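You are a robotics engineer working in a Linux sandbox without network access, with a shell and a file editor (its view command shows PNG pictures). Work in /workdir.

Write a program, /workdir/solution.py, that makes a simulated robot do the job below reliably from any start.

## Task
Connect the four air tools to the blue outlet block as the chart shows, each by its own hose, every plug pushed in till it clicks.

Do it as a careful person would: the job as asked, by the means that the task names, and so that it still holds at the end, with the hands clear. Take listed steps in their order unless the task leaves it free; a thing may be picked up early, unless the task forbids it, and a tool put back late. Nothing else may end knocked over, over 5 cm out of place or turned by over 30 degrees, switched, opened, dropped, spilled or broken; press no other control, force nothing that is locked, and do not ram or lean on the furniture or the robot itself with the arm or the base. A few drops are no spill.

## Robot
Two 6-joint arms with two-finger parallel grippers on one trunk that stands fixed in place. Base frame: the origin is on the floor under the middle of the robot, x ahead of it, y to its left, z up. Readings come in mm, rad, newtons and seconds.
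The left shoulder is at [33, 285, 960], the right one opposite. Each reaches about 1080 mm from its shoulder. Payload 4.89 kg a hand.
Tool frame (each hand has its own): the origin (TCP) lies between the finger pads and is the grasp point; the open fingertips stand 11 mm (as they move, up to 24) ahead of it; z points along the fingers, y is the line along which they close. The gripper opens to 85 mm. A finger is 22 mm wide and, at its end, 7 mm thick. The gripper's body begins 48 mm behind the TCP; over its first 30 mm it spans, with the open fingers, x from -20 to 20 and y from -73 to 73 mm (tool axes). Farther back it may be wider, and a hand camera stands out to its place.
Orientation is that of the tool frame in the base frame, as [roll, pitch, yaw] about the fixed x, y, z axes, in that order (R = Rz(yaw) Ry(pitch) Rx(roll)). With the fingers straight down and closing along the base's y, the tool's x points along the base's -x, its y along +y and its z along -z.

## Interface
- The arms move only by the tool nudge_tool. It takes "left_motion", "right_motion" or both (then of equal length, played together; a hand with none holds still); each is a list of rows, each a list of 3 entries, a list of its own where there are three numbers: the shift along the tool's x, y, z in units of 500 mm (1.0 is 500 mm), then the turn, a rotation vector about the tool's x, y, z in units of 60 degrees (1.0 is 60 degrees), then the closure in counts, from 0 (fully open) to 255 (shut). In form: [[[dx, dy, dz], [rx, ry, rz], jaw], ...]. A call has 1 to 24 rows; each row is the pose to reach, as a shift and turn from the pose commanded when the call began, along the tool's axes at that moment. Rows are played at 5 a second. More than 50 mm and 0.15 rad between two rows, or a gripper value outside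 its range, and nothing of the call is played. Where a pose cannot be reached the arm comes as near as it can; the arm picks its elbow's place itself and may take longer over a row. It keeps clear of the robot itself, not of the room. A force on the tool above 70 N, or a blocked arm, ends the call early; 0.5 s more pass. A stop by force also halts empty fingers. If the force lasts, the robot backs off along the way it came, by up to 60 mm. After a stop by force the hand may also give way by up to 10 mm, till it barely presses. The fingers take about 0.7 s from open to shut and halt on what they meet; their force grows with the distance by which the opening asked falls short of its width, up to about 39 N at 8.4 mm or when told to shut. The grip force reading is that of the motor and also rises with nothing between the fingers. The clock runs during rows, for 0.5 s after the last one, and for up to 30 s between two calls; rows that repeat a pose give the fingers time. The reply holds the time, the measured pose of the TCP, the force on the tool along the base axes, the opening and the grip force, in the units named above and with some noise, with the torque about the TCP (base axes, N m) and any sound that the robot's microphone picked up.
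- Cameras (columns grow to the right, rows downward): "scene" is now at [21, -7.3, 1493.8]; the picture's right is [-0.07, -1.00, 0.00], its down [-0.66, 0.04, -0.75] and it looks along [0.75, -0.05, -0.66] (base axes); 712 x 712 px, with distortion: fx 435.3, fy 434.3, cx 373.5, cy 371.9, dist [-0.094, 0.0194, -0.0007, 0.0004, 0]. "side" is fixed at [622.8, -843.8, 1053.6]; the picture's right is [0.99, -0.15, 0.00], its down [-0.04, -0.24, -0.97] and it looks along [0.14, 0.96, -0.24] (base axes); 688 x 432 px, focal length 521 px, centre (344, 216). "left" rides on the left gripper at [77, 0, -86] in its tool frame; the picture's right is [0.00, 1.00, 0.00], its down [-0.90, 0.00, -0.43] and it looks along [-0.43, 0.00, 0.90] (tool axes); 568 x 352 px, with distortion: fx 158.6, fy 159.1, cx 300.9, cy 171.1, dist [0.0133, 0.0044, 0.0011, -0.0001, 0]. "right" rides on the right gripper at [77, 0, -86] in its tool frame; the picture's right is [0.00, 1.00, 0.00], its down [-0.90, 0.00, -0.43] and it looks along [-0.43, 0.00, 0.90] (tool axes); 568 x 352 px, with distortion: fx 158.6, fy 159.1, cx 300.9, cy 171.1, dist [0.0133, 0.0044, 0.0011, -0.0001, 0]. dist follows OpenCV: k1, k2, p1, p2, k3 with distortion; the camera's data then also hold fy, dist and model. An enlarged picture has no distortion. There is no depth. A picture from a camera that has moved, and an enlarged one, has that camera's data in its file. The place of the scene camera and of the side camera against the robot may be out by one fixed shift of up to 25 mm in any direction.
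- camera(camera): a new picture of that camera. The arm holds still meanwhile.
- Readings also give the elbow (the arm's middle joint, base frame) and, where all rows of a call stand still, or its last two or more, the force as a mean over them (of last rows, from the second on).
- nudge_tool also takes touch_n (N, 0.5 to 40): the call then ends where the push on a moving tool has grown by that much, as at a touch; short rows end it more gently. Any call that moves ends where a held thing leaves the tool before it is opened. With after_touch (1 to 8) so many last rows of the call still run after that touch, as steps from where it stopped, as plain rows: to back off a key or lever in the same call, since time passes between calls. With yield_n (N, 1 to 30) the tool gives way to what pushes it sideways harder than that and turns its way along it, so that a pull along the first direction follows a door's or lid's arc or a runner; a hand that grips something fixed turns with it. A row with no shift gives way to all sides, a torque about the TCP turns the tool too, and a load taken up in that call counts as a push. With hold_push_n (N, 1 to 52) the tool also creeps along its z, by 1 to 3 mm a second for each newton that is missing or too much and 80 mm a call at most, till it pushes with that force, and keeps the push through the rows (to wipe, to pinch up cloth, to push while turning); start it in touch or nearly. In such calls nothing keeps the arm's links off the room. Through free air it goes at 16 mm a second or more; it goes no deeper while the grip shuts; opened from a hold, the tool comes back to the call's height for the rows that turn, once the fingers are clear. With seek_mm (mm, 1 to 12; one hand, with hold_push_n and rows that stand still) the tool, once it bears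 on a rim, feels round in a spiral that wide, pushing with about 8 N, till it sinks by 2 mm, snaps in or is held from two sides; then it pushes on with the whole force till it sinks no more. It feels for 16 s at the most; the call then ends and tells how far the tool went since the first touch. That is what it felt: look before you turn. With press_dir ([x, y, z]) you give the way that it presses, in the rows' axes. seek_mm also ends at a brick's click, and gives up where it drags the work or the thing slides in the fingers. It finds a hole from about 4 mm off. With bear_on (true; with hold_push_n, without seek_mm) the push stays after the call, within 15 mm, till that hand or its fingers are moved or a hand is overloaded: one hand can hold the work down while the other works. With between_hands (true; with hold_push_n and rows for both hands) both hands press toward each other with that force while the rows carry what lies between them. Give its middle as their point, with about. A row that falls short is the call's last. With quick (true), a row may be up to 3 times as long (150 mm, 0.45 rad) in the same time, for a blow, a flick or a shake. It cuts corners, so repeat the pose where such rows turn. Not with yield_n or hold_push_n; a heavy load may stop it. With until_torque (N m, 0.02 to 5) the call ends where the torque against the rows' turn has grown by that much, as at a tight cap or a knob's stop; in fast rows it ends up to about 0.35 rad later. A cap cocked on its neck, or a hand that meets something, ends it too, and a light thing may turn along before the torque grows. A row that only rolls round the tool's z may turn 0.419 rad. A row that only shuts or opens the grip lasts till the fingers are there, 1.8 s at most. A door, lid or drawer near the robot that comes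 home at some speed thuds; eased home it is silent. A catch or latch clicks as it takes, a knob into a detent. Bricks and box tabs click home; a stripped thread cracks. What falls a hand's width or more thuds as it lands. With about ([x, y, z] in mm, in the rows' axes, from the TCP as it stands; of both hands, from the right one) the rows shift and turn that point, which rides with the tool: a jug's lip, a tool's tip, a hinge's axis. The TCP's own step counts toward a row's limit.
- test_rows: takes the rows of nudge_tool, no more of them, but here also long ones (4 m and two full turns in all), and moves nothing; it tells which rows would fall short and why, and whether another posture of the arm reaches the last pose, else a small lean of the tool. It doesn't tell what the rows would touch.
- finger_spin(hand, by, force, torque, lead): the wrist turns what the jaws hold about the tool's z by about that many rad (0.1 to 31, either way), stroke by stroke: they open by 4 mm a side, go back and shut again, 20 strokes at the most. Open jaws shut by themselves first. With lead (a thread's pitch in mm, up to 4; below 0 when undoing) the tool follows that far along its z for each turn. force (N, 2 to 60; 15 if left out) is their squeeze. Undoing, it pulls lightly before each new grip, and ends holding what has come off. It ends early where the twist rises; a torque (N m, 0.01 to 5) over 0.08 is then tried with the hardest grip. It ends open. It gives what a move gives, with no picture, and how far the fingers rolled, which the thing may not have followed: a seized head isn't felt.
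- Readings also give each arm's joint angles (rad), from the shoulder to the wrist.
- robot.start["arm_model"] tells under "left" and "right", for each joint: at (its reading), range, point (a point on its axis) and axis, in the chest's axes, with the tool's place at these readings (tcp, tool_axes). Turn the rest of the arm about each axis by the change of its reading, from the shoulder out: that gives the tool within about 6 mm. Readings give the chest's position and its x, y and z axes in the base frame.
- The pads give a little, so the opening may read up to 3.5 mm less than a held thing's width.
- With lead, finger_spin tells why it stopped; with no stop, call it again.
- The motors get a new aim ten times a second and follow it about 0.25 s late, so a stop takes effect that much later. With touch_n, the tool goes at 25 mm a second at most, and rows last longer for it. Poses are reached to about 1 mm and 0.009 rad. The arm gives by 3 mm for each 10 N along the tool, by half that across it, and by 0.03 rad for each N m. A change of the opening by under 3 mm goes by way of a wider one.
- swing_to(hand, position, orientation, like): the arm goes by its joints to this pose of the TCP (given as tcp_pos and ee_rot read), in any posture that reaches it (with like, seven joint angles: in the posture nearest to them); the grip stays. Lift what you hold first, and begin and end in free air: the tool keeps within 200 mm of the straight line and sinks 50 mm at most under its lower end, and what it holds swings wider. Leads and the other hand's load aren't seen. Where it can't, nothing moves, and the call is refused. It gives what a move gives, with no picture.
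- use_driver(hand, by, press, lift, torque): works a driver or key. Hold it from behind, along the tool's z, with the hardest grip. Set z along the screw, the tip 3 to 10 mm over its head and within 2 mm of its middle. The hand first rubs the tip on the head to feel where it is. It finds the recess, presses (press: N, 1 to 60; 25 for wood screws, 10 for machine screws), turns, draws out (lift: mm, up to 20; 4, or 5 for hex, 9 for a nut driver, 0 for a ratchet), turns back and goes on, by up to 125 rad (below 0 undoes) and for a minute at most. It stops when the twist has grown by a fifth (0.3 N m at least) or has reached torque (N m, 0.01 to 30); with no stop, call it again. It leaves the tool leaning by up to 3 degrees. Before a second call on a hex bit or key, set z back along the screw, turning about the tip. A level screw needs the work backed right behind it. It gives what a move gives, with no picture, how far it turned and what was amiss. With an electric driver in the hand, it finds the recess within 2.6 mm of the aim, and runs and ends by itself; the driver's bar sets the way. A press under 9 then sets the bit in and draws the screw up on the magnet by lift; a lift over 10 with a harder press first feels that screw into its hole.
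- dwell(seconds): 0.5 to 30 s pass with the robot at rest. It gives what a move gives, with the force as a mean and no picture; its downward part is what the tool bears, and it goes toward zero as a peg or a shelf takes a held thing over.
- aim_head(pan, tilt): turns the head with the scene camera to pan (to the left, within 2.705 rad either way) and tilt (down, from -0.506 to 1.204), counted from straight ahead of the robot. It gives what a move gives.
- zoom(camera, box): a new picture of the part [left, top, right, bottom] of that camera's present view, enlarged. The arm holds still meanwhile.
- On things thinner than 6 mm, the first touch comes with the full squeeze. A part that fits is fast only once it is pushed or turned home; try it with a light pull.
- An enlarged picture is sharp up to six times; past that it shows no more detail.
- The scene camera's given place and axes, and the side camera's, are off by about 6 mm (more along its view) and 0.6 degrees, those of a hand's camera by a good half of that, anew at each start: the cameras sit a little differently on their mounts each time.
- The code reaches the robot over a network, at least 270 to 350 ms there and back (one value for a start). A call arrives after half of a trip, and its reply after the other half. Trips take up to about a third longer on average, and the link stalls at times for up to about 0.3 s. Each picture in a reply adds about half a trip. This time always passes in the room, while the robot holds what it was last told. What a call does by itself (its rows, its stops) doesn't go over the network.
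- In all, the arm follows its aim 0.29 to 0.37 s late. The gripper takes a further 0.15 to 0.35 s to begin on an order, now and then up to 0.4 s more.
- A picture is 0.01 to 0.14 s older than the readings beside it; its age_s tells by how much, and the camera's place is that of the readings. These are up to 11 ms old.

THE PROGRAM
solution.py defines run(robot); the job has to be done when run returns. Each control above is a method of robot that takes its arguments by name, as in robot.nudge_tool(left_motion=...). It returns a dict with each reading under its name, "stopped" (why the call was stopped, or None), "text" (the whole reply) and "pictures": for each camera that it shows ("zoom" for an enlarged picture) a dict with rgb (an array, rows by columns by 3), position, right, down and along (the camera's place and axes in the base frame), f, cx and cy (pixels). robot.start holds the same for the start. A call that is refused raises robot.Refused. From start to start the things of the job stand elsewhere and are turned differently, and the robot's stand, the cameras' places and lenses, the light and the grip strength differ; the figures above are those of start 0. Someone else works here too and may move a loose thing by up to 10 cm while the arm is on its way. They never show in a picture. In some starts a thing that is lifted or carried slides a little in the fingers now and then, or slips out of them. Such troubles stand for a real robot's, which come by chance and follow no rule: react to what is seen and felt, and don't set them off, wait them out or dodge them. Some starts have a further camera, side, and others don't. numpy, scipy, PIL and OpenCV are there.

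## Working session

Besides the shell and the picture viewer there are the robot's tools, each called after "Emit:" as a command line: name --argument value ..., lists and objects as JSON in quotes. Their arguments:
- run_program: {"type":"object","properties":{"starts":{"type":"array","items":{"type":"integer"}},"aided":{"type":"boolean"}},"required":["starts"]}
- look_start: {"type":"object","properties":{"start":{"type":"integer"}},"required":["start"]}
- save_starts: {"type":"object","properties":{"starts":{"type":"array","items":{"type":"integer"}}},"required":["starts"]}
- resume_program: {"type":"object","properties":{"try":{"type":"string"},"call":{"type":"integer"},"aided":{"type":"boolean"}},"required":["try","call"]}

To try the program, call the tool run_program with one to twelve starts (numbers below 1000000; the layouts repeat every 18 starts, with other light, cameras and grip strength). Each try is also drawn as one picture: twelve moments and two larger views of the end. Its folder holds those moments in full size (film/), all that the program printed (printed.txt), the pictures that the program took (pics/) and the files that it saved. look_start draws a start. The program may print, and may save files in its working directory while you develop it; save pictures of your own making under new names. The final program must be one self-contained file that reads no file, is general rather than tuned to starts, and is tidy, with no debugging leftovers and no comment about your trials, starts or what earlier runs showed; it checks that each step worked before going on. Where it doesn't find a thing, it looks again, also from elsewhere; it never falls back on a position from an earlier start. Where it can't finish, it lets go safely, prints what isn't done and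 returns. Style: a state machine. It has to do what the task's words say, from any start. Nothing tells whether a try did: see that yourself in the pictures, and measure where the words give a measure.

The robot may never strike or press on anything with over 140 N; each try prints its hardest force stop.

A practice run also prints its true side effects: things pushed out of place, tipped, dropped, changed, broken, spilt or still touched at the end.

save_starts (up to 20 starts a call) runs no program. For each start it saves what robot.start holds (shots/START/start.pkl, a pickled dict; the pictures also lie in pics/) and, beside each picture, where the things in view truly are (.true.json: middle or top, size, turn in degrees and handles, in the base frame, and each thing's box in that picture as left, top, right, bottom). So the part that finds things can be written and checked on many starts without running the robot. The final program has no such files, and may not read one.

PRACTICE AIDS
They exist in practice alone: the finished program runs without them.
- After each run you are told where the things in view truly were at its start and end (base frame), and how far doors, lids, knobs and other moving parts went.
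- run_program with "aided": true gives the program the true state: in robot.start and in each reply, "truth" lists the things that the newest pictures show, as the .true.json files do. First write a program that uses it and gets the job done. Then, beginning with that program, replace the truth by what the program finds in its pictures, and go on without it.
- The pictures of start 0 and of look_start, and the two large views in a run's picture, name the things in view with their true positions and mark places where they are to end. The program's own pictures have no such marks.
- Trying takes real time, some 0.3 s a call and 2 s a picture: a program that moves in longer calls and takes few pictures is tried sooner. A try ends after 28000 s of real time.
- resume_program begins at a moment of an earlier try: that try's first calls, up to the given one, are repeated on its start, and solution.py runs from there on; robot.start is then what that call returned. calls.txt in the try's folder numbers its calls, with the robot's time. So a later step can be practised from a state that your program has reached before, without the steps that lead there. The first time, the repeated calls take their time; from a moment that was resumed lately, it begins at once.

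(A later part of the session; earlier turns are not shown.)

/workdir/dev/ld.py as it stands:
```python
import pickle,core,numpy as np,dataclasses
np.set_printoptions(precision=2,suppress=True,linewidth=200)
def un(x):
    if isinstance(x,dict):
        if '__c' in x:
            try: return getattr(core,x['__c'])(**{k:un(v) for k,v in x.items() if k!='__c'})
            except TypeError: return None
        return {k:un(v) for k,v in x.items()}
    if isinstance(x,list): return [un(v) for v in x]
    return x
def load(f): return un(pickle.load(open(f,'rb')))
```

```bash
cd /workdir; cat src/50_hoses.py src/60_body.py; cat dev/log.py dev/build.sh dev/top.py dev/events.py dev/st.py dev/t12.py
```

```text
# ---------------------------------------------------------------------------------------
# Hoses and plugs
# ---------------------------------------------------------------------------------------

@dataclass
class Plug:
    """A plug's centre, the way its nose points, and how well the pictures bear that out (0 to 1)."""

    centre: np.ndarray
    yaw: float
    pitch: float = 0.0
    quality: float = 0.0

    @property
    def axis(self):
        return heading_vector(self.yaw, self.pitch)

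    @property
    def seen(self):
        return self.quality > 0.4

    def points(self):
        return self.centre + np.outer(np.linspace(-CONE_BEHIND, SHOULDER_AHEAD + 3, 8), self.axis)


@dataclass
class Hose:
    """A hose's middle line, from plugs[0] to plugs[1], and the coupler that each nose is in, if any."""

    colour: str
    line: np.ndarray
    plugs: list
    seats: list

    def from_end(self, end):
        """The same hose, with that end first."""
        return Hose(self.colour, self.line[::-1], self.plugs[::-1], self.seats[::-1]) if end else self

    @property
    def whole(self):
        return all(plug.seen for plug in self.plugs)


class Sight:
    """A view, with where the hoses' colours are in it."""

    def __init__(self, view, dim=0.4):
        self.view = view
        self.colours = Colours(view.rgb, dim)
        self.share = {colour: self.colours.share(colour) for colour in HUE}

    def clues(self, colour, row):
        """Two maps for a hose: how thick its colour lies, and odds that are above 0 on it and 0 where it may hide."""
        def grown(mask, width):
            return cv2.dilate(mask.astype(np.uint8), np.ones((width, width), np.uint8)) > 0

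        fixtures = np.zeros(self.view.rgb.shape[:2], np.uint8)
        for box in row.boxes():
            outline = cv2.convexHull(self.view.project(row.point(*corners(*box))).round().astype(np.int32))
            cv2.fillConvexPoly(fixtures, outline, 1)
        share, scale = self.share[colour], self.view.scale(row.point(-100, 0, 0))
        if colour == "blue":  # The block is blue too, but darker.
            share = np.where(grown(fixtures, 5), share * ramp(self.colours.light, 0.65, 0.9), share)
        kernel = np.ones((2 * round(15 * scale) + 1,) * 2)
        broad = grown(cv2.morphologyEx((share > 0.3).astype(np.uint8), cv2.MORPH_OPEN, kernel), 7)
        others = sum(self.share[other] for other in HUE if other != colour)
        hidden = np.where(fixtures, -0.7, np.where(grown(others > 0.4, 3), 0.0, -1.2))
        odds = np.maximum(-1.2 + 1.9 * ramp(blur(share, 1.0), 0.0, 0.8) ** 0.6, hidden)
        return blur(share * ~broad, 4 * scale), np.where(broad, 0.0, odds).astype(np.float32)


def boot_contrast(sights, colour, centres, yaws, pitches):
    """For plugs in these poses near one place, how well the boot fills this colour's outline (0 to 1)."""
    along = np.tile([-1.5, -4.0, -6.5, -9.0, -11.5, -15.0, -17.0, -19.0, -24.0], 2)[:, None]
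    flank_side = np.repeat([1, -1], len(along) // 2)[:, None]
    radius = np.interp(-along, [CONE_BEHIND, BOOT_BEHIND], [PLUG_RADIUS, HOSE_RADIUS])
    round_rim = np.linspace(0.6, math.pi - 0.6, 7)[:, None]
    place, centre, axis = centres.mean(0), centres[:, None], heading_vector(yaws, pitches)[:, None]
    contrasts = []
    for sight in sights:
        view, scale = sight.view, sight.view.scale(place)
        if view.shows(place):
            share, soft = blur(sight.share[colour], max(0.5, 0.8 * scale)), max(1.3, 1.3 / scale)
            side = np.cross(axis, unit(centre - view.origin))
            sine, side = np.maximum(np.linalg.norm(side, axis=-1, keepdims=True), 0.4), unit(side)
            flank = centre + along * axis + radius * flank_side * side
            rim = centre + PLUG_RADIUS * (np.cos(round_rim) * side + np.sin(round_rim) * np.cross(axis, side))
            contrasts.append(sum(
                weight * (view.sample(share, edge - soft * outward) - view.sample(share, edge + soft * outward)).mean(1)
                for edge, outward, weight in ((flank, flank_side * side, 0.65), (rim, axis / sine, 0.35))))
    return np.mean(contrasts, axis=0) if contrasts else np.zeros(len(centres))


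def fit_plug(sights, colour, guess, spread, floor):
    """The plug near guess that suits the views best, found by drawing ever closer samples.

    spread is how far off the guess may be: along the plug, sideways, upward, in yaw and in pitch.
    """
    frame = np.array([heading_vector(guess.yaw), heading_vector(guess.yaw + math.pi / 2), UP])

    def poses(offsets):
        return guess.centre + offsets[..., :3] @ frame, guess.yaw + offsets[..., 3], guess.pitch + offsets[..., 4]

    random = np.random.default_rng(0)
    middle, cover = np.zeros(5), np.diag(np.square(spread))
    for count in (1200, 500, 300, 250, 250, 250, 250):
        offsets = random.multivariate_normal(middle, cover, count)
        offsets[:, 2] = np.maximum(offsets[:, 2], floor + PLUG_RADIUS - guess.centre[2])
        merit = boot_contrast(sights, colour, *poses(offsets)) - 0.008 * np.square(offsets / spread).sum(1)
        best = offsets[np.argsort(-merit)[:25]]
        middle, cover = best.mean(0), 1.3 * np.cov(best.T) + np.diag(np.square(spread)) / 2500
    return Plug(*poses(middle), float(boot_contrast(sights, colour, *poses(middle[None]))[0]))


def plug_in_coupler(sights, row, colour, coupler):
    """The plug of this colour whose nose is in a coupler, or None."""
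    home = Plug(row.point(-SHOULDER_AHEAD - 4, row.offsets[coupler], COUPLER_HEIGHT), row.yaw)
    plug = fit_plug(sights, colour, home, [6.0, 0.8, 0.8, 0.04, 0.06], row.bench)
    nose = plug.centre + NOSE_AHEAD * plug.axis - row.holes[coupler]
    return plug if plug.seen and nose @ row.axes[0] > -4 and np.abs(row.axes[1:] @ nose).max() < 5 else None


def loose_plugs(sights, thick, row, colour, taken):
    """The plugs of this colour apart from those taken, the surest first.  They are sought where it lies thickest."""
    spots = row.point(*np.meshgrid(np.arange(-BENCH_FRONT - 10, 110, 3.0), np.arange(-520, 520, 3.0), [7, 14, 23, 34])).reshape(-1, 3)
    values = np.array([sight.view.sample(image, spots, np.nan) for sight, image in zip(sights, thick)])
    promise = np.nansum(values, axis=0) / np.maximum(np.isfinite(values).sum(0), 2)
    yaws, plugs = np.arange(0, 2 * math.pi, 0.2), []
    for plug in taken:
        promise[np.linalg.norm(spots - plug.centre + 10 * plug.axis, axis=1) < 40] = 0.0
    while len(plugs) < 6 and promise.max() > 0.35 and len(taken) + sum(plug.quality > 0.55 for plug in plugs) < 2:
        spot = spots[promise.argmax()]
        centres = spot + 8 * heading_vector(yaws)
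        best = boot_contrast(sights, colour, centres, yaws, 0.0).argmax()
        plugs.append(fit_plug(sights, colour, Plug(centres[best], yaws[best]), [4.0, 3.0, 4.0, 0.25, 0.12], row.bench))
        promise[np.linalg.norm((spots - spot) * [1, 1, 0.5], axis=1) < 22] = 0.0
    distinct = []
    for plug in sorted(plugs, key=lambda plug: -plug.quality):
        if (plug.seen and row.local(plug.centre)[0] > -BENCH_FRONT - 12
                and all(math.dist(plug.centre, other.centre) > 13 for other in taken + distinct)):
            distinct.append(plug)
    return distinct


def follow(support, plug, floor, goals):
    """The line from a plug along its hose that gathers most support (a beam search); it ends at any of the goals."""
    bends = np.array(list(itertools.product([-0.7, -0.4, -0.22, -0.1, 0, 0.1, 0.22, 0.4, 0.7], [-0.6, -0.2, 0, 0.2, 0.6])))
    best = plug.centre - np.outer(TRACE_STEP * np.arange(4), plug.axis)
    lines, angles, scores, most = best[None], np.array([[plug.yaw + math.pi, -plug.pitch]]), np.zeros(1), 0.0
    for _ in range(round((HOSE_LENGTH + BOOT_BEHIND) / TRACE_STEP) + 2):
        parent = np.repeat(np.arange(len(lines)), len(bends))
        last, bend = lines[parent, -1], np.tile(bends, (len(lines), 1))
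        angles = angles[parent] + bend
        lowest = np.arcsin(np.clip((floor + HOSE_RADIUS - last[:, 2]) / TRACE_STEP, -1.0, 0.5))
        angles[:, 1] = np.clip(angles[:, 1], lowest, 1.5)
        tips = last + TRACE_STEP * heading_vector(*angles.T)
        scores = (scores[parent] + (support(tips) + support((tips + last) / 2)) / 2
                  - np.square(bend) @ [2.5, 3.0] - 0.002 * (tips[:, 2] - floor) - 0.5)
        order = np.argsort(-scores)[:2500]
        cells = np.round(tips[order] / 1.3).astype(np.int64) @ [1, 4000, 16000000]
        keep = order[np.sort(np.unique(cells, return_index=True)[1])[:200]]
        lines, angles = np.concatenate([lines[parent[keep]], tips[keep, None]], axis=1), angles[keep]
        doubled = np.linalg.norm(lines[:, :-3] - lines[:, -1:], axis=-1).min(1) < 7
        scores = scores[keep] - 3.0 * doubled
        leader = lines[scores.argmax()]
        if any(math.dist(leader[-1], goal) < 9 for goal in goals):
            return leader
        if scores.max() > most:
            best, most = leader, scores.max()
        elif scores.max() < most - 15:
            break
    return best


def far_end(sights, row, colour, line):
    """The line and the plug at its end.  A hose that hangs over the edge is taken as going straight on."""
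    over = np.flatnonzero(row.inset(line[8:]) < -15)
    line = line[:8 + over[0]] if len(over) else line
    step = line[-1] - line[-4]
    tip = Plug(line[-1], math.atan2(step[1], step[0]))
    if not len(over):
        return line, fit_plug(sights, colour, tip, [7.0, 3.0, 6.0, 0.3, 0.3], row.bench)
    missing = (HOSE_LENGTH + 2 * BOOT_BEHIND) / TRACE_STEP - len(line)
    line = np.vstack([line, tip.centre + np.outer(TRACE_STEP * np.arange(1, missing), tip.axis)])
    return line, replace(tip, centre=line[-1])


def find_hose(sights, row, colour, couplers):
    """Find a hose's plugs and trace it from one to the other; None if neither is seen."""
    thick, odds = zip(*(sight.clues(colour, row) for sight in sights))

    def support(points):
        return sum(sight.view.sample(image, points) for sight, image in zip(sights, odds))

    ends = [(plug, coupler) for coupler in couplers if (plug := plug_in_coupler(sights, row, colour, coupler))]
    ends += [(plug, None) for plug in loose_plugs(sights, thick, row, colour, [plug for plug, _ in ends])]
    if not ends:
        return None
    plugs, seats = map(list, zip(*ends[:2]))
    line = follow(support, plugs[0], row.bench, [plug.centre - 4 * TRACE_STEP * plug.axis for plug in plugs[1:]])
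    if len(plugs) == 1:
        line, plug = far_end(sights, row, colour, line)
        return Hose(colour, line, [plugs[0], plug], [*seats, None])
    back = follow(support, plugs[1], row.bench, line[len(line) // 3:])
    line = line[:np.linalg.norm(line - back[-1], axis=1).argmin() + 1] if len(back) > 5 else line
    bridge = np.linspace(line[-1], back[-1], round(math.dist(line[-1], back[-1]) / TRACE_STEP) + 1)
    return Hose(colour, np.vstack([line[:-1], bridge[:-1], back[::-1]]), plugs, seats)


# ---------------------------------------------------------------------------------------
# Arms and cameras
# ---------------------------------------------------------------------------------------

class Body:
    """The robot's arms and cameras, driven by poses in the base frame."""

    def __init__(self, robot):
        self.robot = robot
        self.reading = start = robot.start
        self.sounds = ""
        self.wide = {name: View.of(picture) for name, picture in start["pictures"].items()}
        self.mount = {name: np.zeros(6) for name in self.wide}
        self.gap_asked = dict.fromkeys(SIDE, FULL_GAP)
        self.aim = {hand: Pose(np.zeros(3)) for hand in SIDE}
        self.aim_axes, self.lens, self.shoulders = {}, {}, {}
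        for hand in SIDE:
            self.take_over(hand)
            tcp, axes = self.measured(hand)
            self.lens[hand] = (axes @ (self.wide[hand].origin - tcp), self.wide[hand].axes @ axes.T)
            self.shoulders[hand] = (np.array(start["chest position"])
                                    + np.array(start["arm_model"][hand]["point"][0]) @ start["chest axes"])

    def call(self, name, **arguments):
        reply = getattr(self.robot, name)(**arguments)
        if "left_tcp_pos" in reply:
            self.reading = reply
        self.sounds += str(reply.get("heard") or "")
        return reply

    def measured(self, hand):
        """The TCP and the tool's axes (rows) as last read."""
        axes = Rotation.from_euler("xyz", self.reading[hand + "_ee_rot"]).as_matrix().T
        return np.array(self.reading[hand + "_tcp_pos"], float), axes

    def pose(self, hand):
        tcp, axes = self.measured(hand)
        yaw = wrap(math.atan2(axes[1, 1], axes[1, 0]) - math.pi / 2, self.aim[hand].yaw)
        return Pose(tcp, yaw, math.asin(axes[2] @ heading_vector(yaw)), math.asin(axes[1, 2]))

    def take_over(self, hand):
        """Count further moves from where the hand is measured to be."""
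        self.aim[hand], self.aim_axes[hand] = self.pose(hand), self.measured(hand)[1]

    def force(self, hand):
        return np.array(self.reading.get(hand + "_mean force", self.reading[hand + "_force"]), float)

    def gap(self, hand):
        return float(self.reading[hand + "_finger_gap"])

    def move(self, paths, step=45.0, wait=0, rest=0, gaps=None, **options):
        """Wait some rows, move the hands through lists of poses, rest some rows.  False if stopped early."""
        self.gap_asked.update(gaps or {})
        plans = {}
        for hand, path in paths.items():
            last = self.aim[hand]
            plans[hand] = [last] * wait
            for goal in path:
                angle = math.dist(goal.angles, last.angles)
                count = max(1, math.ceil(max(math.dist(goal.tcp, last.tcp) / step, angle / 0.13)))
                plans[hand] += [last.toward(goal, (k + 1) / count) for k in range(count)]
                last = goal
        total = max(map(len, plans.values())) + rest
        for first in range(0, total, 24):
            motions = {}
            for hand, plan in plans.items():
                poses = [plan[min(k, len(plan) - 1)] for k in range(first, min(total, first + 24))]
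                motions[hand + "_motion"] = [self.row_for(hand, pose) for pose in poses]
                self.aim[hand], self.aim_axes[hand] = poses[-1], poses[-1].axes
            if self.call("nudge_tool", **motions, **options)["stopped"]:
                for hand in paths:
                    self.take_over(hand)
                return False
        return True

    def row_for(self, hand, pose):
        axes = self.aim_axes[hand]
        shift = axes @ (pose.tcp - self.aim[hand].tcp) / 500
        turn = Rotation.from_matrix(axes @ pose.axes.T).as_rotvec() / math.radians(60)
        closure = np.interp(self.gap_asked[hand], [0, 13.3, 27, 35, FULL_GAP], [255, 215, 175, 150, 0])
        return [shift.tolist(), turn.tolist(), round(closure)]

    def settle(self, hand, goal):
        """Go to a pose nearby, taking out what earlier moves have left undone.  True if there."""
        for _ in range(3):
            tcp, axes = self.measured(hand)
            if math.dist(tcp, goal.tcp) < 1.2 and np.abs(axes - goal.axes).max() < 0.02:
                break
            self.take_over(hand)
            self.move({hand: [goal]}, step=6.0, rest=1)
        return math.dist(self.measured(hand)[0], goal.tcp) < 2.5

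    def push_along(self, hand, way, tare):
        """How hard the hand pushes along a way; below 0 if it pulls."""
        return (tare - self.force(hand)) @ way

    def press(self, hand, way, tare, low, high):
        """Shift the hand along a way till its push is between low and high.  True if it is."""
        for _ in range(4):
            push = self.push_along(hand, way, tare)
            if low < push < high:
                return True
            self.move({hand: [self.aim[hand].shifted(way * ((low + high) / 2 - push) / STIFFNESS)]}, step=1.5, rest=2)
        return low < self.push_along(hand, way, tare) < high

    def camera_pose(self, hand, eye, yaw, tilt):
        """The pose that has the hand's camera at this point."""
        pose = Pose(eye, yaw, tilt)
        return pose.shifted(-self.lens[hand][0] @ pose.axes)

    def look(self, camera):
        self.wide[camera] = View.of(self.call("camera", camera=camera)["pictures"][camera])
        return self.wide[camera].remounted(self.mount[camera])

    def zoom(self, camera, box):
        """An enlarged picture of at least this box, as far as the camera's field goes."""
        size = self.wide[camera].size
        box = np.clip(np.reshape(box, (2, 2)), 0, size)
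        half = size * np.clip(((box[1] - box[0]) / size).max(), 1 / 6, 0.98) / 2
        middle = np.clip(box.mean(0), half, size - half)
        reply = self.call("zoom", camera=camera, box=[round(v) for v in (*(middle - half), *(middle + half))])
        return View.of(reply["pictures"]["zoom"]).remounted(self.mount[camera])

    def zoom_on(self, camera, points):
        """An enlarged picture that holds these points."""
        view = self.wide[camera]
        if camera in SIDE:
            (tcp, axes), (offset, lens_axes) = self.measured(camera), self.lens[camera]
            view = replace(view, origin=tcp + offset @ axes, axes=lens_axes @ axes)
        pixels = view.remounted(self.mount[camera]).project(np.reshape(points, (-1, 3)))
        return self.zoom(camera, [pixels.min(0), pixels.max(0)])

    def zoom_round(self, camera, point, reach):
        return self.zoom_on(camera, point + corners(*[(-reach, reach)] * 2, (0,)).T)




# ---- development logging ----
import pickle, dataclasses, builtins, time as _time
np.set_printoptions(precision=1, suppress=True, linewidth=200)
LOG=open('log.txt','w'); DUMP=[]
def log(*a): builtins.print(*a,file=LOG); LOG.flush()
def print(*a): log('>>',*a)
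def plain(x):
    if dataclasses.is_dataclass(x): return {'__c':type(x).__name__,**{f.name:plain(getattr(x,f.name)) for f in dataclasses.fields(x)}}
    if isinstance(x,Sight): return plain(x.view)
    if isinstance(x,dict): return {k:plain(v) for k,v in x.items()}
    if isinstance(x,(list,tuple)): return [plain(v) for v in x]
    return x
_call=Body.call; NCALL=[0]
def call(self,name,**a):
    r=_call(self,name,**a); NCALL[0]+=1
    if name=='nudge_tool':
        hs=[h for h in SIDE if h+'_motion' in a]
        o={k:v for k,v in a.items() if 'motion' not in k}
        if len(hs)==1 or r['stopped'] or r.get('heard'):
            h=hs[0]; log('   c%d t%.0f'%(NCALL[0],r['time_s']),h[0],len(a[h+'_motion']),o or '',self.measured(h)[0],'e',self.measured(h)[0]-self.aim[h].tcp,'F',self.force(h),'gap',self.gap(h),(r['stopped'] or '')[:60],r.get('heard') or '', r['text'][:300].replace('\n',' ') if 'seek_mm' in a else '')
    return r
Body.call=call
_fit=fit_plug; JOB=[None]; STATE=['']
def fit_plug(sights,colour,guess,spread,floor):
    p=_fit(sights,colour,guess,spread,floor)
    if len(sights)==1:
        fr=np.array([heading_vector(guess.yaw), heading_vector(guess.yaw + math.pi / 2), UP])
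        log('   fit',STATE[0],fr@(p.centre-guess.centre),'dyaw %.2f dpitch %.2f q %.2f'%(p.yaw-guess.yaw,p.pitch-guess.pitch,p.quality))
        DUMP.append(plain(dict(kind=STATE[0],view=sights[0].view,colour=colour,guess=guess,plug=p,call=NCALL[0])))
    return p
_find=find_hose; LAST=[None]
def find_hose(sights,*a): LAST[0]=sights; return _find(sights,*a)
def wrapstate(n):
    f=getattr(Job,n)
    def g(self):
        STATE[0]=n; log('--',n,'c%d t%.0f'%(NCALL[0],self.body.reading['time_s']))
        r=f(self)
        if n in('take','line_up'): log('   place',self.task.hold.place,'grip',self.body.reading[self.task.hold.hand+'_gripper_force'])
        if n=='set_aside': log('   >> aside to',self.row.local(self.task.path[-1].tcp))
        if n=='calibrate': log(self.row,self.body.mount)
        if n=='survey':
            DUMP.append(plain(dict(kind=n,views=LAST[0],row=self.row,hoses=self.planner.hoses,call=NCALL[0],setbacks=dict(self.setbacks))))
            for h in self.planner.hoses: log('   ',h.colour,len(h.line),'' if h.whole else 'NOTWHOLE',h.seats,*['%s y%.0f q%.2f'%(self.row.local(p.centre),math.degrees(wrap(p.yaw)),p.quality) for p in h.plugs])
        if n=='choose' and self.task and r==self.approach:
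            t=self.task; log('   TASK',t.hose.colour,t.coupler,t.hold.hand,'tilt %.0f lean %.0f'%(math.degrees(t.hold.tilt),math.degrees(t.grip.lean)),('firm' if t.firm else 'light') if t.on_plug else 'hose','place',t.hold.place,self.row.local(t.grip.tcp),'INMOUTH' if t.in_mouth else '',('DRAW to %s'%self.row.local(t.path[-1].tcp)) if t.path else '')
            DUMP.append(plain(dict(kind='task',task=t)))
        return r
    g.__name__=n; setattr(Job,n,g)
for n in 'find_row read_chart calibrate survey choose approach take set_aside carry line_up push try_pull lay_down withdraw finish'.split(): wrapstate(n)
def run(robot):
    job=Job(robot); t0=_time.time()
    try: job.run()
    except Exception:
        import traceback; log(traceback.format_exc()); builtins.print(traceback.format_exc())
    finally:
        pickle.dump(DUMP,open('d.pkl','wb'))
        builtins.print('clicked',len(job.clicked),'tasks',job.tasks,'setbacks',dict(+job.setbacks),'moves',dict(+job.moves),'real %.0f'%(_time.time()-t0))
Job.MOST_TASKS=24
#!/bin/bash
cd /workdir; cat src/[0-9]*.py > dev/core.py
if [ "$1" = final ]; then cp dev/core.py solution.py; elif [ -n "$1" ]; then cat dev/core.py "$@" > solution.py; fi
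"""top.py run.start[:from[:to]] : top-view sketches of the surveys with tasks"""
from ld import *
import sys,cv2
from core import *
COL={'red':(0,0,220),'yellow':(0,200,230),'green':(0,170,0),'blue':(230,80,0)}
def sketch(d,task,label,S=0.5):
    im=np.full((int(400*S),int(1040*S),3),235,np.uint8); row=d['row']
    def px(p):
        l=row.local(np.asarray(p)); return np.stack([(520-l[...,1])*S,(100-l[...,0])*S],-1)
    I=lambda p: tuple(int(round(v*8)) for v in p)
    cv2.polylines(im,[px(row.point(np.array([100,-235,-235,100]),np.array([430,430,-455,-455]),0)).round().astype(np.int32)],False,(150,150,150),1)
    for b in row.boxes():
        cv2.fillConvexPoly(im,cv2.convexHull(px(row.point(*corners(*b))).round().astype(np.int32)),(170,170,170))
    segs=[]
    for h in d['hoses']:
        for a,b in zip(h.line[:-1],h.line[1:]): segs.append(((a[2]+b[2])/2,a,b,COL[h.colour],2))
        for p in h.plugs:
            if p.seen: segs.append((p.centre[2],p.centre-13*p.axis,p.centre+12*p.axis,COL[h.colour],5)); segs.append((p.centre[2],p.centre,p.centre+22*p.axis,(60,60,60),1))
    for z,a,b,c,w in sorted(segs,key=lambda s:s[0]): cv2.line(im,I(px(a)),I(px(b)),c,w,cv2.LINE_AA,3)
    if task:
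        cv2.circle(im,I(px(task.grip.tcp)),60,(255,0,255),1,cv2.LINE_AA,3)
        goal=task.path[-1].tcp if task.path else row.holes[task.coupler]
        cv2.line(im,I(px(task.grip.tcp)),I(px(goal)),(255,0,255),1,cv2.LINE_AA,3)
    cv2.putText(im,label,(2,12),0,0.45,(0,0,0),1,cv2.LINE_AA); im[-1]=0; im[:,-1]=0
    return im
if __name__=='__main__':
  ims=[]
  for a in sys.argv[1:]:
    run,*rng=a.split(':'); r,s=run.split('.')
    D=load(f'../runs/{int(r):03d}_start{s}/d.pkl'); S=[]
    for d in D:
        if d['kind']=='survey': S.append([d,None])
        if d['kind']=='task': S[-1][1]=d['task']
    lo=int(rng[0]) if rng else 0; hi=int(rng[1])+1 if len(rng)>1 else len(S) if not rng else lo+1
    for i in range(lo,min(hi,len(S))): ims.append(sketch(*S[i],f'{run}:{i} c{S[i][0]["call"]}'))
  while len(ims)%3: ims.append(ims[0]*0)
  cv2.imwrite('a.png',np.vstack([np.hstack(ims[i:i+3]) for i in range(0,len(ims),3)]))
from ld import *
from core import *
import glob,pickle
EV=[];ST=[]
for f in sorted(glob.glob('../runs/01[23]_start*/d.pkl')):
    D=load(f); S=[]
    for d in D:
        if d['kind']=='survey': d.pop('views'); S.append([d,None])
        if d['kind']=='task': S[-1][1]=d['task']
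    name=f.split('/')[2]
    for i,(d,t) in enumerate(S):
        ST.append(dict(name=f'{int(name[:3])}.{name[9:]}:{i}',row=(d['row'].middle,d['row'].yaw,d['row'].offsets),hoses=[(h.colour,h.line,[(p.centre,p.yaw,p.pitch,p.quality) for p in h.plugs],h.seats) for h in d['hoses']],
           task=t and dict(colour=t.hose.colour,coupler=t.coupler,line=t.hose.line,seats=t.hose.seats,on_boot=t.on_boot,grip=t.grip.tcp,end=t.path and t.path[-1].tcp)))
pickle.dump(ST,open('states.pkl','wb')); print(len(ST))
import pickle,numpy as np
from core import *
np.set_printoptions(precision=1,suppress=True,linewidth=200)
CON={'yellow':[1,5],'blue':[4,7],'red':[0,3],'green':[2,6]}
SH={'left':np.array([33,285,960.]),'right':np.array([33,-285,960.])}
def states(f='states.pkl'):
    out=[]
    for s in pickle.load(open(f,'rb')):
        out.append(dict(name=s['name'],row=Row(*s['row']),hoses=[Hose(c,l,[Plug(*p) for p in ps],se) for c,l,ps,se in s['hoses']],task=s['task']))
    return out
from st import *
import sys,time,glob
S=states(sys.argv[1] if sys.argv[1].endswith('pkl') else 'states.pkl')
import re
for s in S:
    if not any(re.fullmatch(a,s['name']) for a in sys.argv[1:]): continue
    row=s['row']; P=Planner(row,SH,CON,s['hoses']); t0=time.time()
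    cl={k for h in s['hoses'] for k in h.seats if k is not None}
    t=P.next_task(cl,Counter(),Counter()); dt=time.time()-t0
    ends={P.coupler_for(h):h for w in P.hoses for h in (w,w.from_end(1))}
    o=P.outlook(ends); cs=[]
    for k in sorted(o):
        q=P.taking_task(ends[k]); cs.append('%s%d:%.1f%s'%(ends[k].colour[0],k,o[k],'X' if q is None else ('' if q.firm else 'L')+('/%.0f'%math.degrees(q.grip.lean) if q.grip.lean else '')))
    print(s['name'],' '.join(cs),'=>',t and (t.hose.colour[0],t.coupler,t.hold.hand[0],round(math.degrees(t.hold.tilt)),'plug' if t.on_plug else 'hose',row.local(t.grip.tcp).round().tolist()[:2],t.path and row.local(t.path[-1].tcp).round().tolist()[:2]),'%.1fs'%dt)
```

```bash
cd /workdir; cat src/20_view.py src/30_row.py src/40_chart.py
```

```text
# ---------------------------------------------------------------------------------------
# Pictures
# ---------------------------------------------------------------------------------------

@dataclass
class View:
    """A picture with its camera."""

    rgb: np.ndarray
    origin: np.ndarray
    axes: np.ndarray
    focal: np.ndarray
    centre: np.ndarray
    dist: np.ndarray

    @classmethod
    def of(cls, picture):
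        return cls(np.asarray(picture["rgb"]), np.array(picture["position"], float),
                   np.array([picture["right"], picture["down"], picture["along"]], float),
                   np.array([picture["f"], picture.get("fy", picture["f"])], float),
                   np.array([picture["cx"], picture["cy"]], float) - 0.5,
                   np.array(picture.get("dist", np.zeros(5)), float))

    def remounted(self, mount):
        """The view with the camera shifted by mount[:3] and turned by mount[3:], in its own axes."""
        return replace(self, origin=self.origin + mount[:3] @ self.axes,
                       axes=Rotation.from_rotvec(mount[3:]).as_matrix() @ self.axes)

    def upright(self):
        """The view turned by half a turn, if it stands on its head."""
        if self.axes[1, 2] < 0:
            return self
        return replace(self, rgb=self.rgb[::-1, ::-1].copy(), axes=self.axes * [[-1], [-1], [1]],
                       centre=self.size - 1 - self.centre)

    @property
    def size(self):
        return np.array(self.rgb.shape[1::-1])

    def scale(self, points):
        """Pixels per mm at these points."""
        return self.focal[0] / np.maximum((points - self.origin) @ self.axes[2], 1.0)

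    def project(self, points):
        local = (np.asarray(points) - self.origin) @ self.axes.T
        flat = local[..., :2] / np.maximum(local[..., 2:], 1.0)
        if self.dist.any():
            radius2 = np.minimum((flat ** 2).sum(-1, keepdims=True), 5.0)
            flat = flat * (1 + self.dist[0] * radius2 + self.dist[1] * radius2 ** 2)
        return self.centre + self.focal * flat

    def shows(self, point, margin=8):
        pixel = self.project(point)
        return bool((pixel > margin).all() and (pixel < self.size - margin).all())

    def rays(self, pixels):
        flat = (np.asarray(pixels, float).reshape(-1, 1, 2) - self.centre) / self.focal
        flat = cv2.undistortPoints(flat, np.eye(3), self.dist)[:, 0]
        return unit(np.column_stack([flat, np.ones(len(flat))]) @ self.axes)

    def on_plane(self, pixels, point, normal=UP):
        """Where the rays of these pixels meet a plane."""
        rays = self.rays(pixels)
        return self.origin + rays * ((point - self.origin) @ normal / (rays @ normal))[:, None]

    def sample(self, image, points, outside=0.0):
        """The values of a map of this picture at points in space."""
        pixels = self.project(points).astype(np.float32)
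        flat = pixels.reshape(-1, 2)
        padded = np.resize(flat, (-(-len(flat) // 256), 256, 2))
        values = cv2.remap(image, padded, None, cv2.INTER_LINEAR, borderValue=float(outside))
        return values.ravel()[:len(flat)].reshape(pixels.shape[:-1])


def blur(image, sigma):
    return cv2.GaussianBlur(image.astype(np.float32), (0, 0), sigma)


def ramp(value, low, high):
    return np.clip((value - low) / (high - low), 0.0, 1.0)


class Colours:
    """Hue, colourfulness and brightness of a picture, balanced on its grey parts.  Colours darker than dim count less."""

    def __init__(self, rgb, dim=0.4):
        image = blur(rgb, 0.6)
        pixels = image[::3, ::3].reshape(-1, 3)
        white = np.full(3, 128.0)
        for tolerance in (0.4, 0.15):
            balanced = pixels * white.mean() / white
            top = balanced.max(1)
            grey = (top - balanced.min(1) < tolerance * top) & (top > 0.4 * np.percentile(top, 85))
            if grey.sum() > 50:
                white = np.median(pixels[grey], 0) + 1.0
        red, green, blue = np.moveaxis(image / white, -1, 0).astype(np.float32)
        warm, lush = red - (green + blue) / 2, (green - blue) * math.sqrt(0.75)
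        self.hue = np.degrees(np.arctan2(lush, warm))
        self.light = np.maximum(red, np.maximum(green, blue))
        self.vivid = np.hypot(warm, lush) / (self.light + dim)

    def near(self, hue, width):
        """1 where the hue is within width of the given one, fading out beyond."""
        return ramp(np.abs((self.hue - hue + 180) % 360 - 180), 1.5 * width, width)

    def share(self, colour):
        """How much of each pixel has the colour of this hose."""
        width = 9.0 if colour == "yellow" else 15.0
        return (ramp(self.vivid / VIVID[colour], 0.15, 0.95) * self.near(HUE[colour], width)).astype(np.float32)


def find_holes(view):
    """The pixel and width of each dark round hole in a brass face."""
    colours = Colours(view.rgb)
    brass = ((colours.vivid > 0.17) & (colours.near(BRASS_HUE, 18.0) > 0.5)).astype(np.uint8)
    red = blur(view.rgb[..., 0], 0.6)
    holes = []
    bright = cv2.morphologyEx(red, cv2.MORPH_CLOSE, np.ones((41, 41), np.uint8))
    for face in (brass, brass & (red > 0.6 * bright)):
        outlines, nesting = cv2.findContours(face, cv2.RETR_CCOMP, cv2.CHAIN_APPROX_NONE)
        for outline, links in zip(outlines, nesting[0] if outlines else []):
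            if links[3] < 0 or len(outline) < 16:
                continue
            middle, axes, _ = ellipse = cv2.fitEllipse(outline)
            inner, ring = np.zeros((2,) + face.shape, np.uint8)
            cv2.ellipse(inner, (middle, (0.6 * axes[0], 0.6 * axes[1]), ellipse[2]), 1, -1)
            cv2.ellipse(ring, (middle, (1.4 * axes[0], 1.4 * axes[1]), ellipse[2]), 1, 2)
            if (cv2.contourArea(outline) > 0.92 * math.pi * axes[0] * axes[1] / 4
                    and min(axes) > 0.35 * max(axes) and inner.any() and ring.any()
                    and np.median(red[inner > 0]) < 0.8 * np.median(red[ring > 0])
                    and all(math.dist(middle, other[:2]) > width / 2 for *other, width in holes)):
                holes.append((*middle, max(axes)))
    return np.array(holes).reshape(-1, 3)


# ---------------------------------------------------------------------------------------
# The row of couplers
# ---------------------------------------------------------------------------------------

@dataclass
class Row:
    """The couplers: middle of the row of holes, and the heading in which plugs go in."""

    middle: np.ndarray
    yaw: float
    offsets: np.ndarray

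    @property
    def bench(self):
        return self.middle[2] - COUPLER_HEIGHT

    @property
    def axes(self):
        return np.array([heading_vector(self.yaw), heading_vector(self.yaw + math.pi / 2), UP])

    @property
    def holes(self):
        return self.middle + np.outer(self.offsets, self.axes[1])

    def point(self, ahead, left, height):
        """From the row's own frame (ahead of the holes, to the left, over the bench)."""
        local = np.stack(np.broadcast_arrays(ahead, left, height), -1)
        return self.middle + (local - COUPLER_HEIGHT * UP) @ self.axes

    def local(self, points):
        return (points - self.middle) @ self.axes.T + COUPLER_HEIGHT * UP

    def inset(self, points):
        """How far these points are from the bench's edges; below 0 beyond them."""
        local = self.local(points)
        return np.minimum(local[..., 0] + BENCH_FRONT, BENCH_SIDE - np.abs(local[..., 1]))

    def boxes(self):
        """The block, the holders and the couplers, as spans in the row's own frame."""
        boxes = [((21, 64), (-109, 109), (0, 77)), ((11, 70), (-124, 124), (0, 5))]
        for index, left in enumerate(self.offsets):
            boxes.append(((0, 22 if index in OUTLETS else 44), (left - 10, left + 10), (33, 53)))
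            if index in TOOLS:
                boxes.append(((10, 80), (left - 30, left + 30), (0, 27)))
                boxes.append(((41, 66), (left - 26, left + 26), (0, 63)))
        return boxes

    def solid(self):
        """Points that fill those boxes."""
        grids = [np.meshgrid(*[np.linspace(low, high, 2 + int((high - low) / 6)) for low, high in box])
                 for box in self.boxes()]
        return np.concatenate([self.point(*grid).reshape(-1, 3) for grid in grids])


def block_candidates(view):
    """Pixel boxes of the broad blue things in a wide picture, those with most brass on them first."""
    colours = Colours(view.rgb)
    blue = ((colours.near(HUE["blue"] + 2, 10.0) > 0.5) & (colours.vivid > 0.12)).astype(np.uint8)
    blue = cv2.morphologyEx(blue, cv2.MORPH_CLOSE, np.ones((3, 13), np.uint8))
    blue = cv2.morphologyEx(blue, cv2.MORPH_OPEN, np.ones((11, 11), np.uint8))
    count, labels, stats, _ = cv2.connectedComponentsWithStats(blue)
    brass = np.bincount(labels.ravel(), (colours.near(BRASS_HUE, 15.0) * colours.vivid).ravel(), count)
    ranked = sorted(range(1, count), key=lambda k: -brass[k])
    return [np.array([left, top, left + width, top + height], float) for left, top, width, height, _ in stats[ranked[:4]]]


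def row_from_outlets(view):
    """The row, from four evenly spaced holes in a picture of the block; None if they aren't there."""
    holes = find_holes(view)
    best, least = None, 0.4
    for four in itertools.combinations(holes[np.argsort(holes[:, 0])][:9], 4):
        pixels = np.array(four)[:, :2]
        span = COUPLER_OFFSETS[OUTLETS[0]] - COUPLER_OFFSETS[OUTLETS[-1]]
        scale = math.dist(pixels[0], pixels[-1]) / span
        if abs(np.median(np.array(four)[:, 2]) / scale - HOLE_WIDTH) > 2.5:
            continue
        ray = view.rays(pixels.mean(0))[0]
        guess = view.origin + ray * view.focal[0] / scale / (ray @ view.axes[2])
        fit = least_squares(lambda x: (view.project(Row(x[:3], x[3], COUPLER_OFFSETS).holes[OUTLETS])
                                       - pixels).ravel() / scale, [*guess, 0.0], x_scale=[1, 1, 1, 0.01])
        if np.abs(fit.fun).max() < least + 0.4:
            best, least = Row(fit.x[:3], fit.x[3], COUPLER_OFFSETS), np.abs(fit.fun).max() - 0.4
    return best


def match_holes(row, views):
    """Sightings (hand, view, coupler, pixel) of the holes in the hands' views; the row may be well off."""
    found = [(hand, view, find_holes(view)) for hand, view in views]

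    def misses(view, holes, shifts):
        """For each shift, each found hole's distance (mm) from each coupler."""
        points = row.holes + shifts[:, None]
        scale = view.scale(points)[:, None]
        apart = np.linalg.norm(view.project(points)[:, None] - holes[:, None, :2], axis=-1) / scale
        return np.where(np.abs(holes[:, None, 2] / scale / HOLE_WIDTH - 1.2) < 0.5, apart, np.inf)

    shifts = corners(*[np.arange(-42, 43, 6)] * 3).T
    shift = shifts[[sum(np.minimum(misses(view, holes, shifts).min(-1), 16).sum(-1) for _, view, holes in found).argmin()]]
    return [(hand, view, int(apart.argmin()), hole[:2]) for hand, view, holes in found
            for hole, apart in zip(holes, misses(view, holes, shift)[0]) if apart.min() < 16]


def adjust(row, sightings):
    """Fit the row and each hand camera's mount to sightings (hand, view, coupler, pixel).

    Returns the row, the mounts and each sighting's remaining error in mm.
    """
    def unpack(x):
        fitted = Row(row.middle + x[:3], row.yaw + x[3] / 200, COUPLER_OFFSETS + x[4:12])
        return fitted, {hand: x[k:k + 6] / [1, 1, 1, 200, 200, 200] for hand, k in zip(SIDE, (12, 18))}

    def errors(x):
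        fitted, mounts = unpack(x)
        holes = fitted.holes
        return np.array([(view.remounted(mounts[hand]).project(holes[index]) - pixel) / view.scale(holes[index])
                         for hand, view, index, pixel in sightings])

    spread = np.r_[[50.0] * 3, 20.0, [0.5] * 8, [5.0] * 3, [2.0] * 3, [5.0] * 3, [2.0] * 3]
    x = np.zeros(24)
    for softness in (20.0, 2.0):
        x = least_squares(lambda x: np.r_[errors(x).ravel() / 0.15, x / spread], x,
                          loss="soft_l1", f_scale=softness).x
    return *unpack(x), np.linalg.norm(errors(x), axis=1)


# ---------------------------------------------------------------------------------------
# The chart and the labels
# ---------------------------------------------------------------------------------------

def chart_bars(view):
    """The chart's coloured bars from the top down, as (colour, left pixel, right pixel); or None."""
    colours, choices = Colours(view.rgb), []
    for colour in HUE:
        mask = (colours.share(colour) > 0.45).astype(np.uint8)
        bars = []
        for outline in cv2.findContours(mask, cv2.RETR_EXTERNAL, cv2.CHAIN_APPROX_NONE)[0]:
            middle, sides, angle = cv2.minAreaRect(outline)
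            length, width = max(sides), min(sides)
            if length > 30 and 6 * width < length < 30 * width and cv2.contourArea(outline) > 0.6 * length * width:
                turn = math.radians(angle if sides[0] > sides[1] else angle + 90)
                half = heading_vector(turn)[:2] * math.copysign(length / 2, math.cos(turn))
                bars.append((colour, middle - half, middle + half))
        choices.append(bars)

    def unevenness(bars):
        ends = np.array([bar[1:] for bar in bars])
        return np.abs(np.diff(ends, 2, axis=0)).max() / math.dist(*ends[0])

    stacks = [sorted(bars, key=lambda bar: bar[1][1]) for bars in itertools.product(*choices)]
    return min((bars for bars in stacks if unevenness(bars) < 0.1), key=unevenness, default=None)


def word_shape(patch):
    """The dark lettering of a patch of plain ground, cut out and brought to one size; or None."""
    if min(patch.shape) < 8:
        return None
    ground, ink = np.percentile(patch, [85, 3])
    lettering = ramp(patch, ground, ink - 1e-3)
    rows = np.flatnonzero(lettering.mean(1) > 0.5 * np.percentile(lettering.mean(1), 85))
    if ink > 0.7 * ground or len(rows) < 5:
        return None
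    lettering = lettering[rows[0]:rows[-1] + 1]
    columns = np.flatnonzero(lettering.max(0) > 0.55)
    if len(columns) < 10:
        return None
    shape = blur(cv2.resize(lettering[:, columns[0]:columns[-1] + 1], (96, 16), interpolation=cv2.INTER_AREA), 0.9)
    return (shape - shape.mean()) / shape.std()


def biggest_patch(grey, mask, margin):
    """The part of grey within the biggest blob of mask, less a margin in parts of its height."""
    count, _, stats, _ = cv2.connectedComponentsWithStats(mask.astype(np.uint8))
    if count < 2:
        return grey[:0]
    left, top, width, height, _ = max(stats[1:], key=lambda stat: stat[2] * stat[3])
    edge = round(margin * height)
    return grey[top + edge:top + height - edge, left + edge // 2 + 1:left + width - edge // 2 - 1]


def chart_words(view, bars):
    """For each bar, the shapes of the words in the frames at its left and right ends."""
    grid = np.array([[(0, line), (1, line)] for line in range(len(bars))], float).reshape(-1, 2)
    to_pixels = cv2.findHomography(grid, np.array([bar[1:] for bar in bars]).reshape(-1, 2))[0]
    grey = view.rgb.astype(np.float32).mean(-1)
    words = []
    for line in range(len(bars)):
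        words.append([])
        for low, high in ((-0.7, 0.04), (0.96, 1.95)):
            mesh = np.dstack(np.meshgrid(np.arange(low, high, 0.004), line + np.arange(-0.5, 0.5, 0.0125)))
            strip = cv2.remap(grey, cv2.perspectiveTransform(mesh, to_pixels).astype(np.float32), None, cv2.INTER_CUBIC)
            paper = cv2.morphologyEx(strip, cv2.MORPH_CLOSE, np.ones((25, 25), np.uint8))
            inside = np.pad(strip > 0.84 * paper, 1, constant_values=True).astype(np.uint8)
            cv2.floodFill(inside, None, (0, 0), 0)
            words[-1].append(word_shape(biggest_patch(strip, inside[1:-1, 1:-1], 0.1)))
    return words


def label_word(view, row, coupler):
    """The shape of the word on the white label on top of a coupler's block or holder."""
    near, far, height, half = (19, 62, 77, 24.5) if coupler in OUTLETS else (34, 74, 61, 31)
    left, ahead = np.meshgrid(row.offsets[coupler] + np.arange(half, -half, -0.25), np.arange(far, near, -0.3))
    strip = view.sample(view.rgb.min(-1).astype(np.float32), row.point(ahead, left, height))
    white = strip > 0.8 * np.percentile(strip, 93)
    return word_shape(biggest_patch(strip, cv2.morphologyEx(white.astype(np.uint8), cv2.MORPH_OPEN, np.ones((3, 3))), 0.1))


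def word_distance(one, other):
    """How unlike two words look, when their letters may differ in width."""
    cost = ((one.T[:, None] - other.T[None]) ** 2).mean(-1)
    total = np.full((len(cost) + 2,) * 2, np.inf)
    total[1, 1] = 0.0
    for i, line in enumerate(cost, start=2):
        before = cost[max(i - 3, 0)]
        total[i, 2:] = 2 * line + np.minimum.reduce([total[i - 1, 1:-1], total[i - 1, :-2] + np.roll(line, 1),
                                                     total[i - 2, 1:-1] + before])
    return total[-1, -1] / len(cost) / 2


def pair_words(on_chart, on_labels):
    """For each word of the chart the number of its label; None unless one pairing is clearly the best."""
    if any(word is None for word in [*on_chart, *on_labels]):
        return None
    cost = np.array([[word_distance(word, label) for label in on_labels] for word in on_chart])
    lines = np.arange(len(cost))
    best, second = sorted(itertools.permutations(lines), key=lambda order: cost[lines, order].sum())[:2]
    clear = cost[lines, second].sum() - cost[lines, best].sum() > 0.03
    return best if clear and cost[lines, best].max() < 0.7 else None


def read_connections(chart_view, label_views, row):
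    """For each hose colour its two couplers, the left one first; None if something can't be read."""
    bars = chart_bars(chart_view)
    if bars is None:
        return None
    words = chart_words(chart_view, bars)
    couplers = []
    for end, group in enumerate((OUTLETS, TOOLS)):
        labels = [label_word(label_views[k], row, k) for k in group]
        order = pair_words([pair[end] for pair in words], labels)
        if order is None:
            return None
        couplers.append([group[k] for k in order])
    return {bar[0]: sorted(pair) for bar, *pair in zip(bars, *couplers)}
```

```bash
cd /workdir/dev; OMP_NUM_THREADS=1 python top.py 14.41:0:11; grep -E "TASK|>>" ../runs/014_start41/log.txt | head -60
```

```text
>> Couplers for each hose, counted from the left: {'yellow': [1, 5], 'blue': [4, 7], 'red': [0, 3], 'green': [2, 6]}
   TASK green 6 right tilt 0 lean 0 firm place [-7.  0. 17.] [-170.4 -303.7   24. ]  
>> The green hose has clicked into coupler 6.
   TASK blue 4 left tilt 6 lean 0 firm place [-6.8  0.  18.9] [-177.4  225.6   25.1]  
>> The blue hose has clicked into coupler 4.
   TASK blue 7 right tilt 0 lean 0 firm place [-7.  0. 17.] [-174.6 -316.3   24. ]  
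>> The blue hose has clicked into coupler 7.
   TASK green 2 left tilt 0 lean -15 firm place [-12.    0.   20.5] [-142.   185.4   26.8]  
>> The green hose has clicked into coupler 2.
   TASK yellow 5 left tilt 0 lean 0 light place [-7.  0. 17.] [-154.9  328.8   24. ]  DRAW to [-154.8  358.8   24. ]
   TASK yellow 5 right tilt 0 lean 22 light place [ 7.   0.  22.1] [ -27.9 -102.7   27.5]  
   >> aside to [-89.  -86.6  27.4]
   TASK red 0 left tilt 0 lean -15 firm place [-7.   0.  20.5] [-48.2 184.2  26.8]  
>> The red hose has clicked into coupler 0.
   TASK red 3 right tilt 0 lean 15 light place [ 7.   0.  20.5] [ -53.9 -184.5   26.8]  
   >> aside to [-109.9 -187.1   26.4]
   TASK red 3 left tilt 0 lean 0 firm place [-7.  0. 17.] [-113.  -167.6   24. ]  
>> The red hose: the plug didn't snap in.
   TASK blue 4 left tilt 0 lean 0 firm place [-7.  0. 17.] [-22.5 -24.   60.7] INMOUTH 
>> The blue hose: the fingers didn't close on it alone.
   TASK blue 4 left tilt 0 lean 0 firm place [-7.  0. 17.] [-20.1 -24.9  59.5] INMOUTH 
>> The blue hose has clicked into coupler 4.
   TASK yellow 1 left tilt 0 lean 0 firm place [-7.  0. 17.] [-161.1  374.4   24. ]  
>> The yellow hose has clicked into coupler 1.
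   TASK yellow 5 right tilt 6 lean 0 firm place [-11.8   0.   19.4] [ -65.1 -187.8   25.1]  
>> The yellow hose has clicked into coupler 5.
   TASK green 6 left tilt 0 lean 0 hose place [ 0.  0. 21.] [-122.8   52.9   37.9]  DRAW to [-107.6  112.9   37.9]
   TASK red 3 left tilt 0 lean 0 hose place [ 0.  0. 21.] [-114.6  180.8   35.6]  DRAW to [-99.3 270.8  35.6]
   TASK red 0 left tilt 0 lean 0 firm place [-7.  0. 17.] [-22.2 226.3  61.5] INMOUTH 
>> The red hose has clicked into coupler 0.
   TASK green 6 left tilt 0 lean 0 hose place [ 0.  0. 21.] [-117.6   57.5   24. ]  DRAW to [-147.4  102.6   24. ]
   TASK green 2 left tilt 0 lean 0 firm place [-7.  0. 17.] [-22.3  76.4  61.7] INMOUTH 
>> The green hose has clicked into coupler 2.
   TASK green 6 right tilt 12 lean 0 firm place [-6.4  0.  20.7] [-22.3  33.   25.9]  
>> The green hose has clicked into coupler 6.
   TASK red 3 left tilt 0 lean 0 hose place [ 0.  0. 21.] [-146.4   29.6   24. ]  DRAW to [-131.   149.5   24. ]
   TASK red 3 left tilt 0 lean 15 firm place [-12.    0.   20.5] [-107.9   20.2   41.7]  
>> The red hose: the plug has shifted in the fingers.
   TASK red 3 left tilt 0 lean 0 light place [ 7.  0. 17.] [-62.   13.   39.2]  
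>> The red hose: the fingers didn't close on it alone.
   TASK red 3 left tilt 6 lean -15 light place [-13.8   0.   23.1] [-73.4  14.4  45.9]  
   >> aside to [-84.1  44.9  24.9]
   TASK red 3 left tilt 0 lean 0 light place [ 7.  0. 17.] [-61.9  13.4  39.3]  
>> The red hose: the fingers didn't close on it alone.
>> The yellow hose is connected.
>> The blue hose is connected.
>> The red hose is NOT in couplers [3].
>> The green hose is connected.
```

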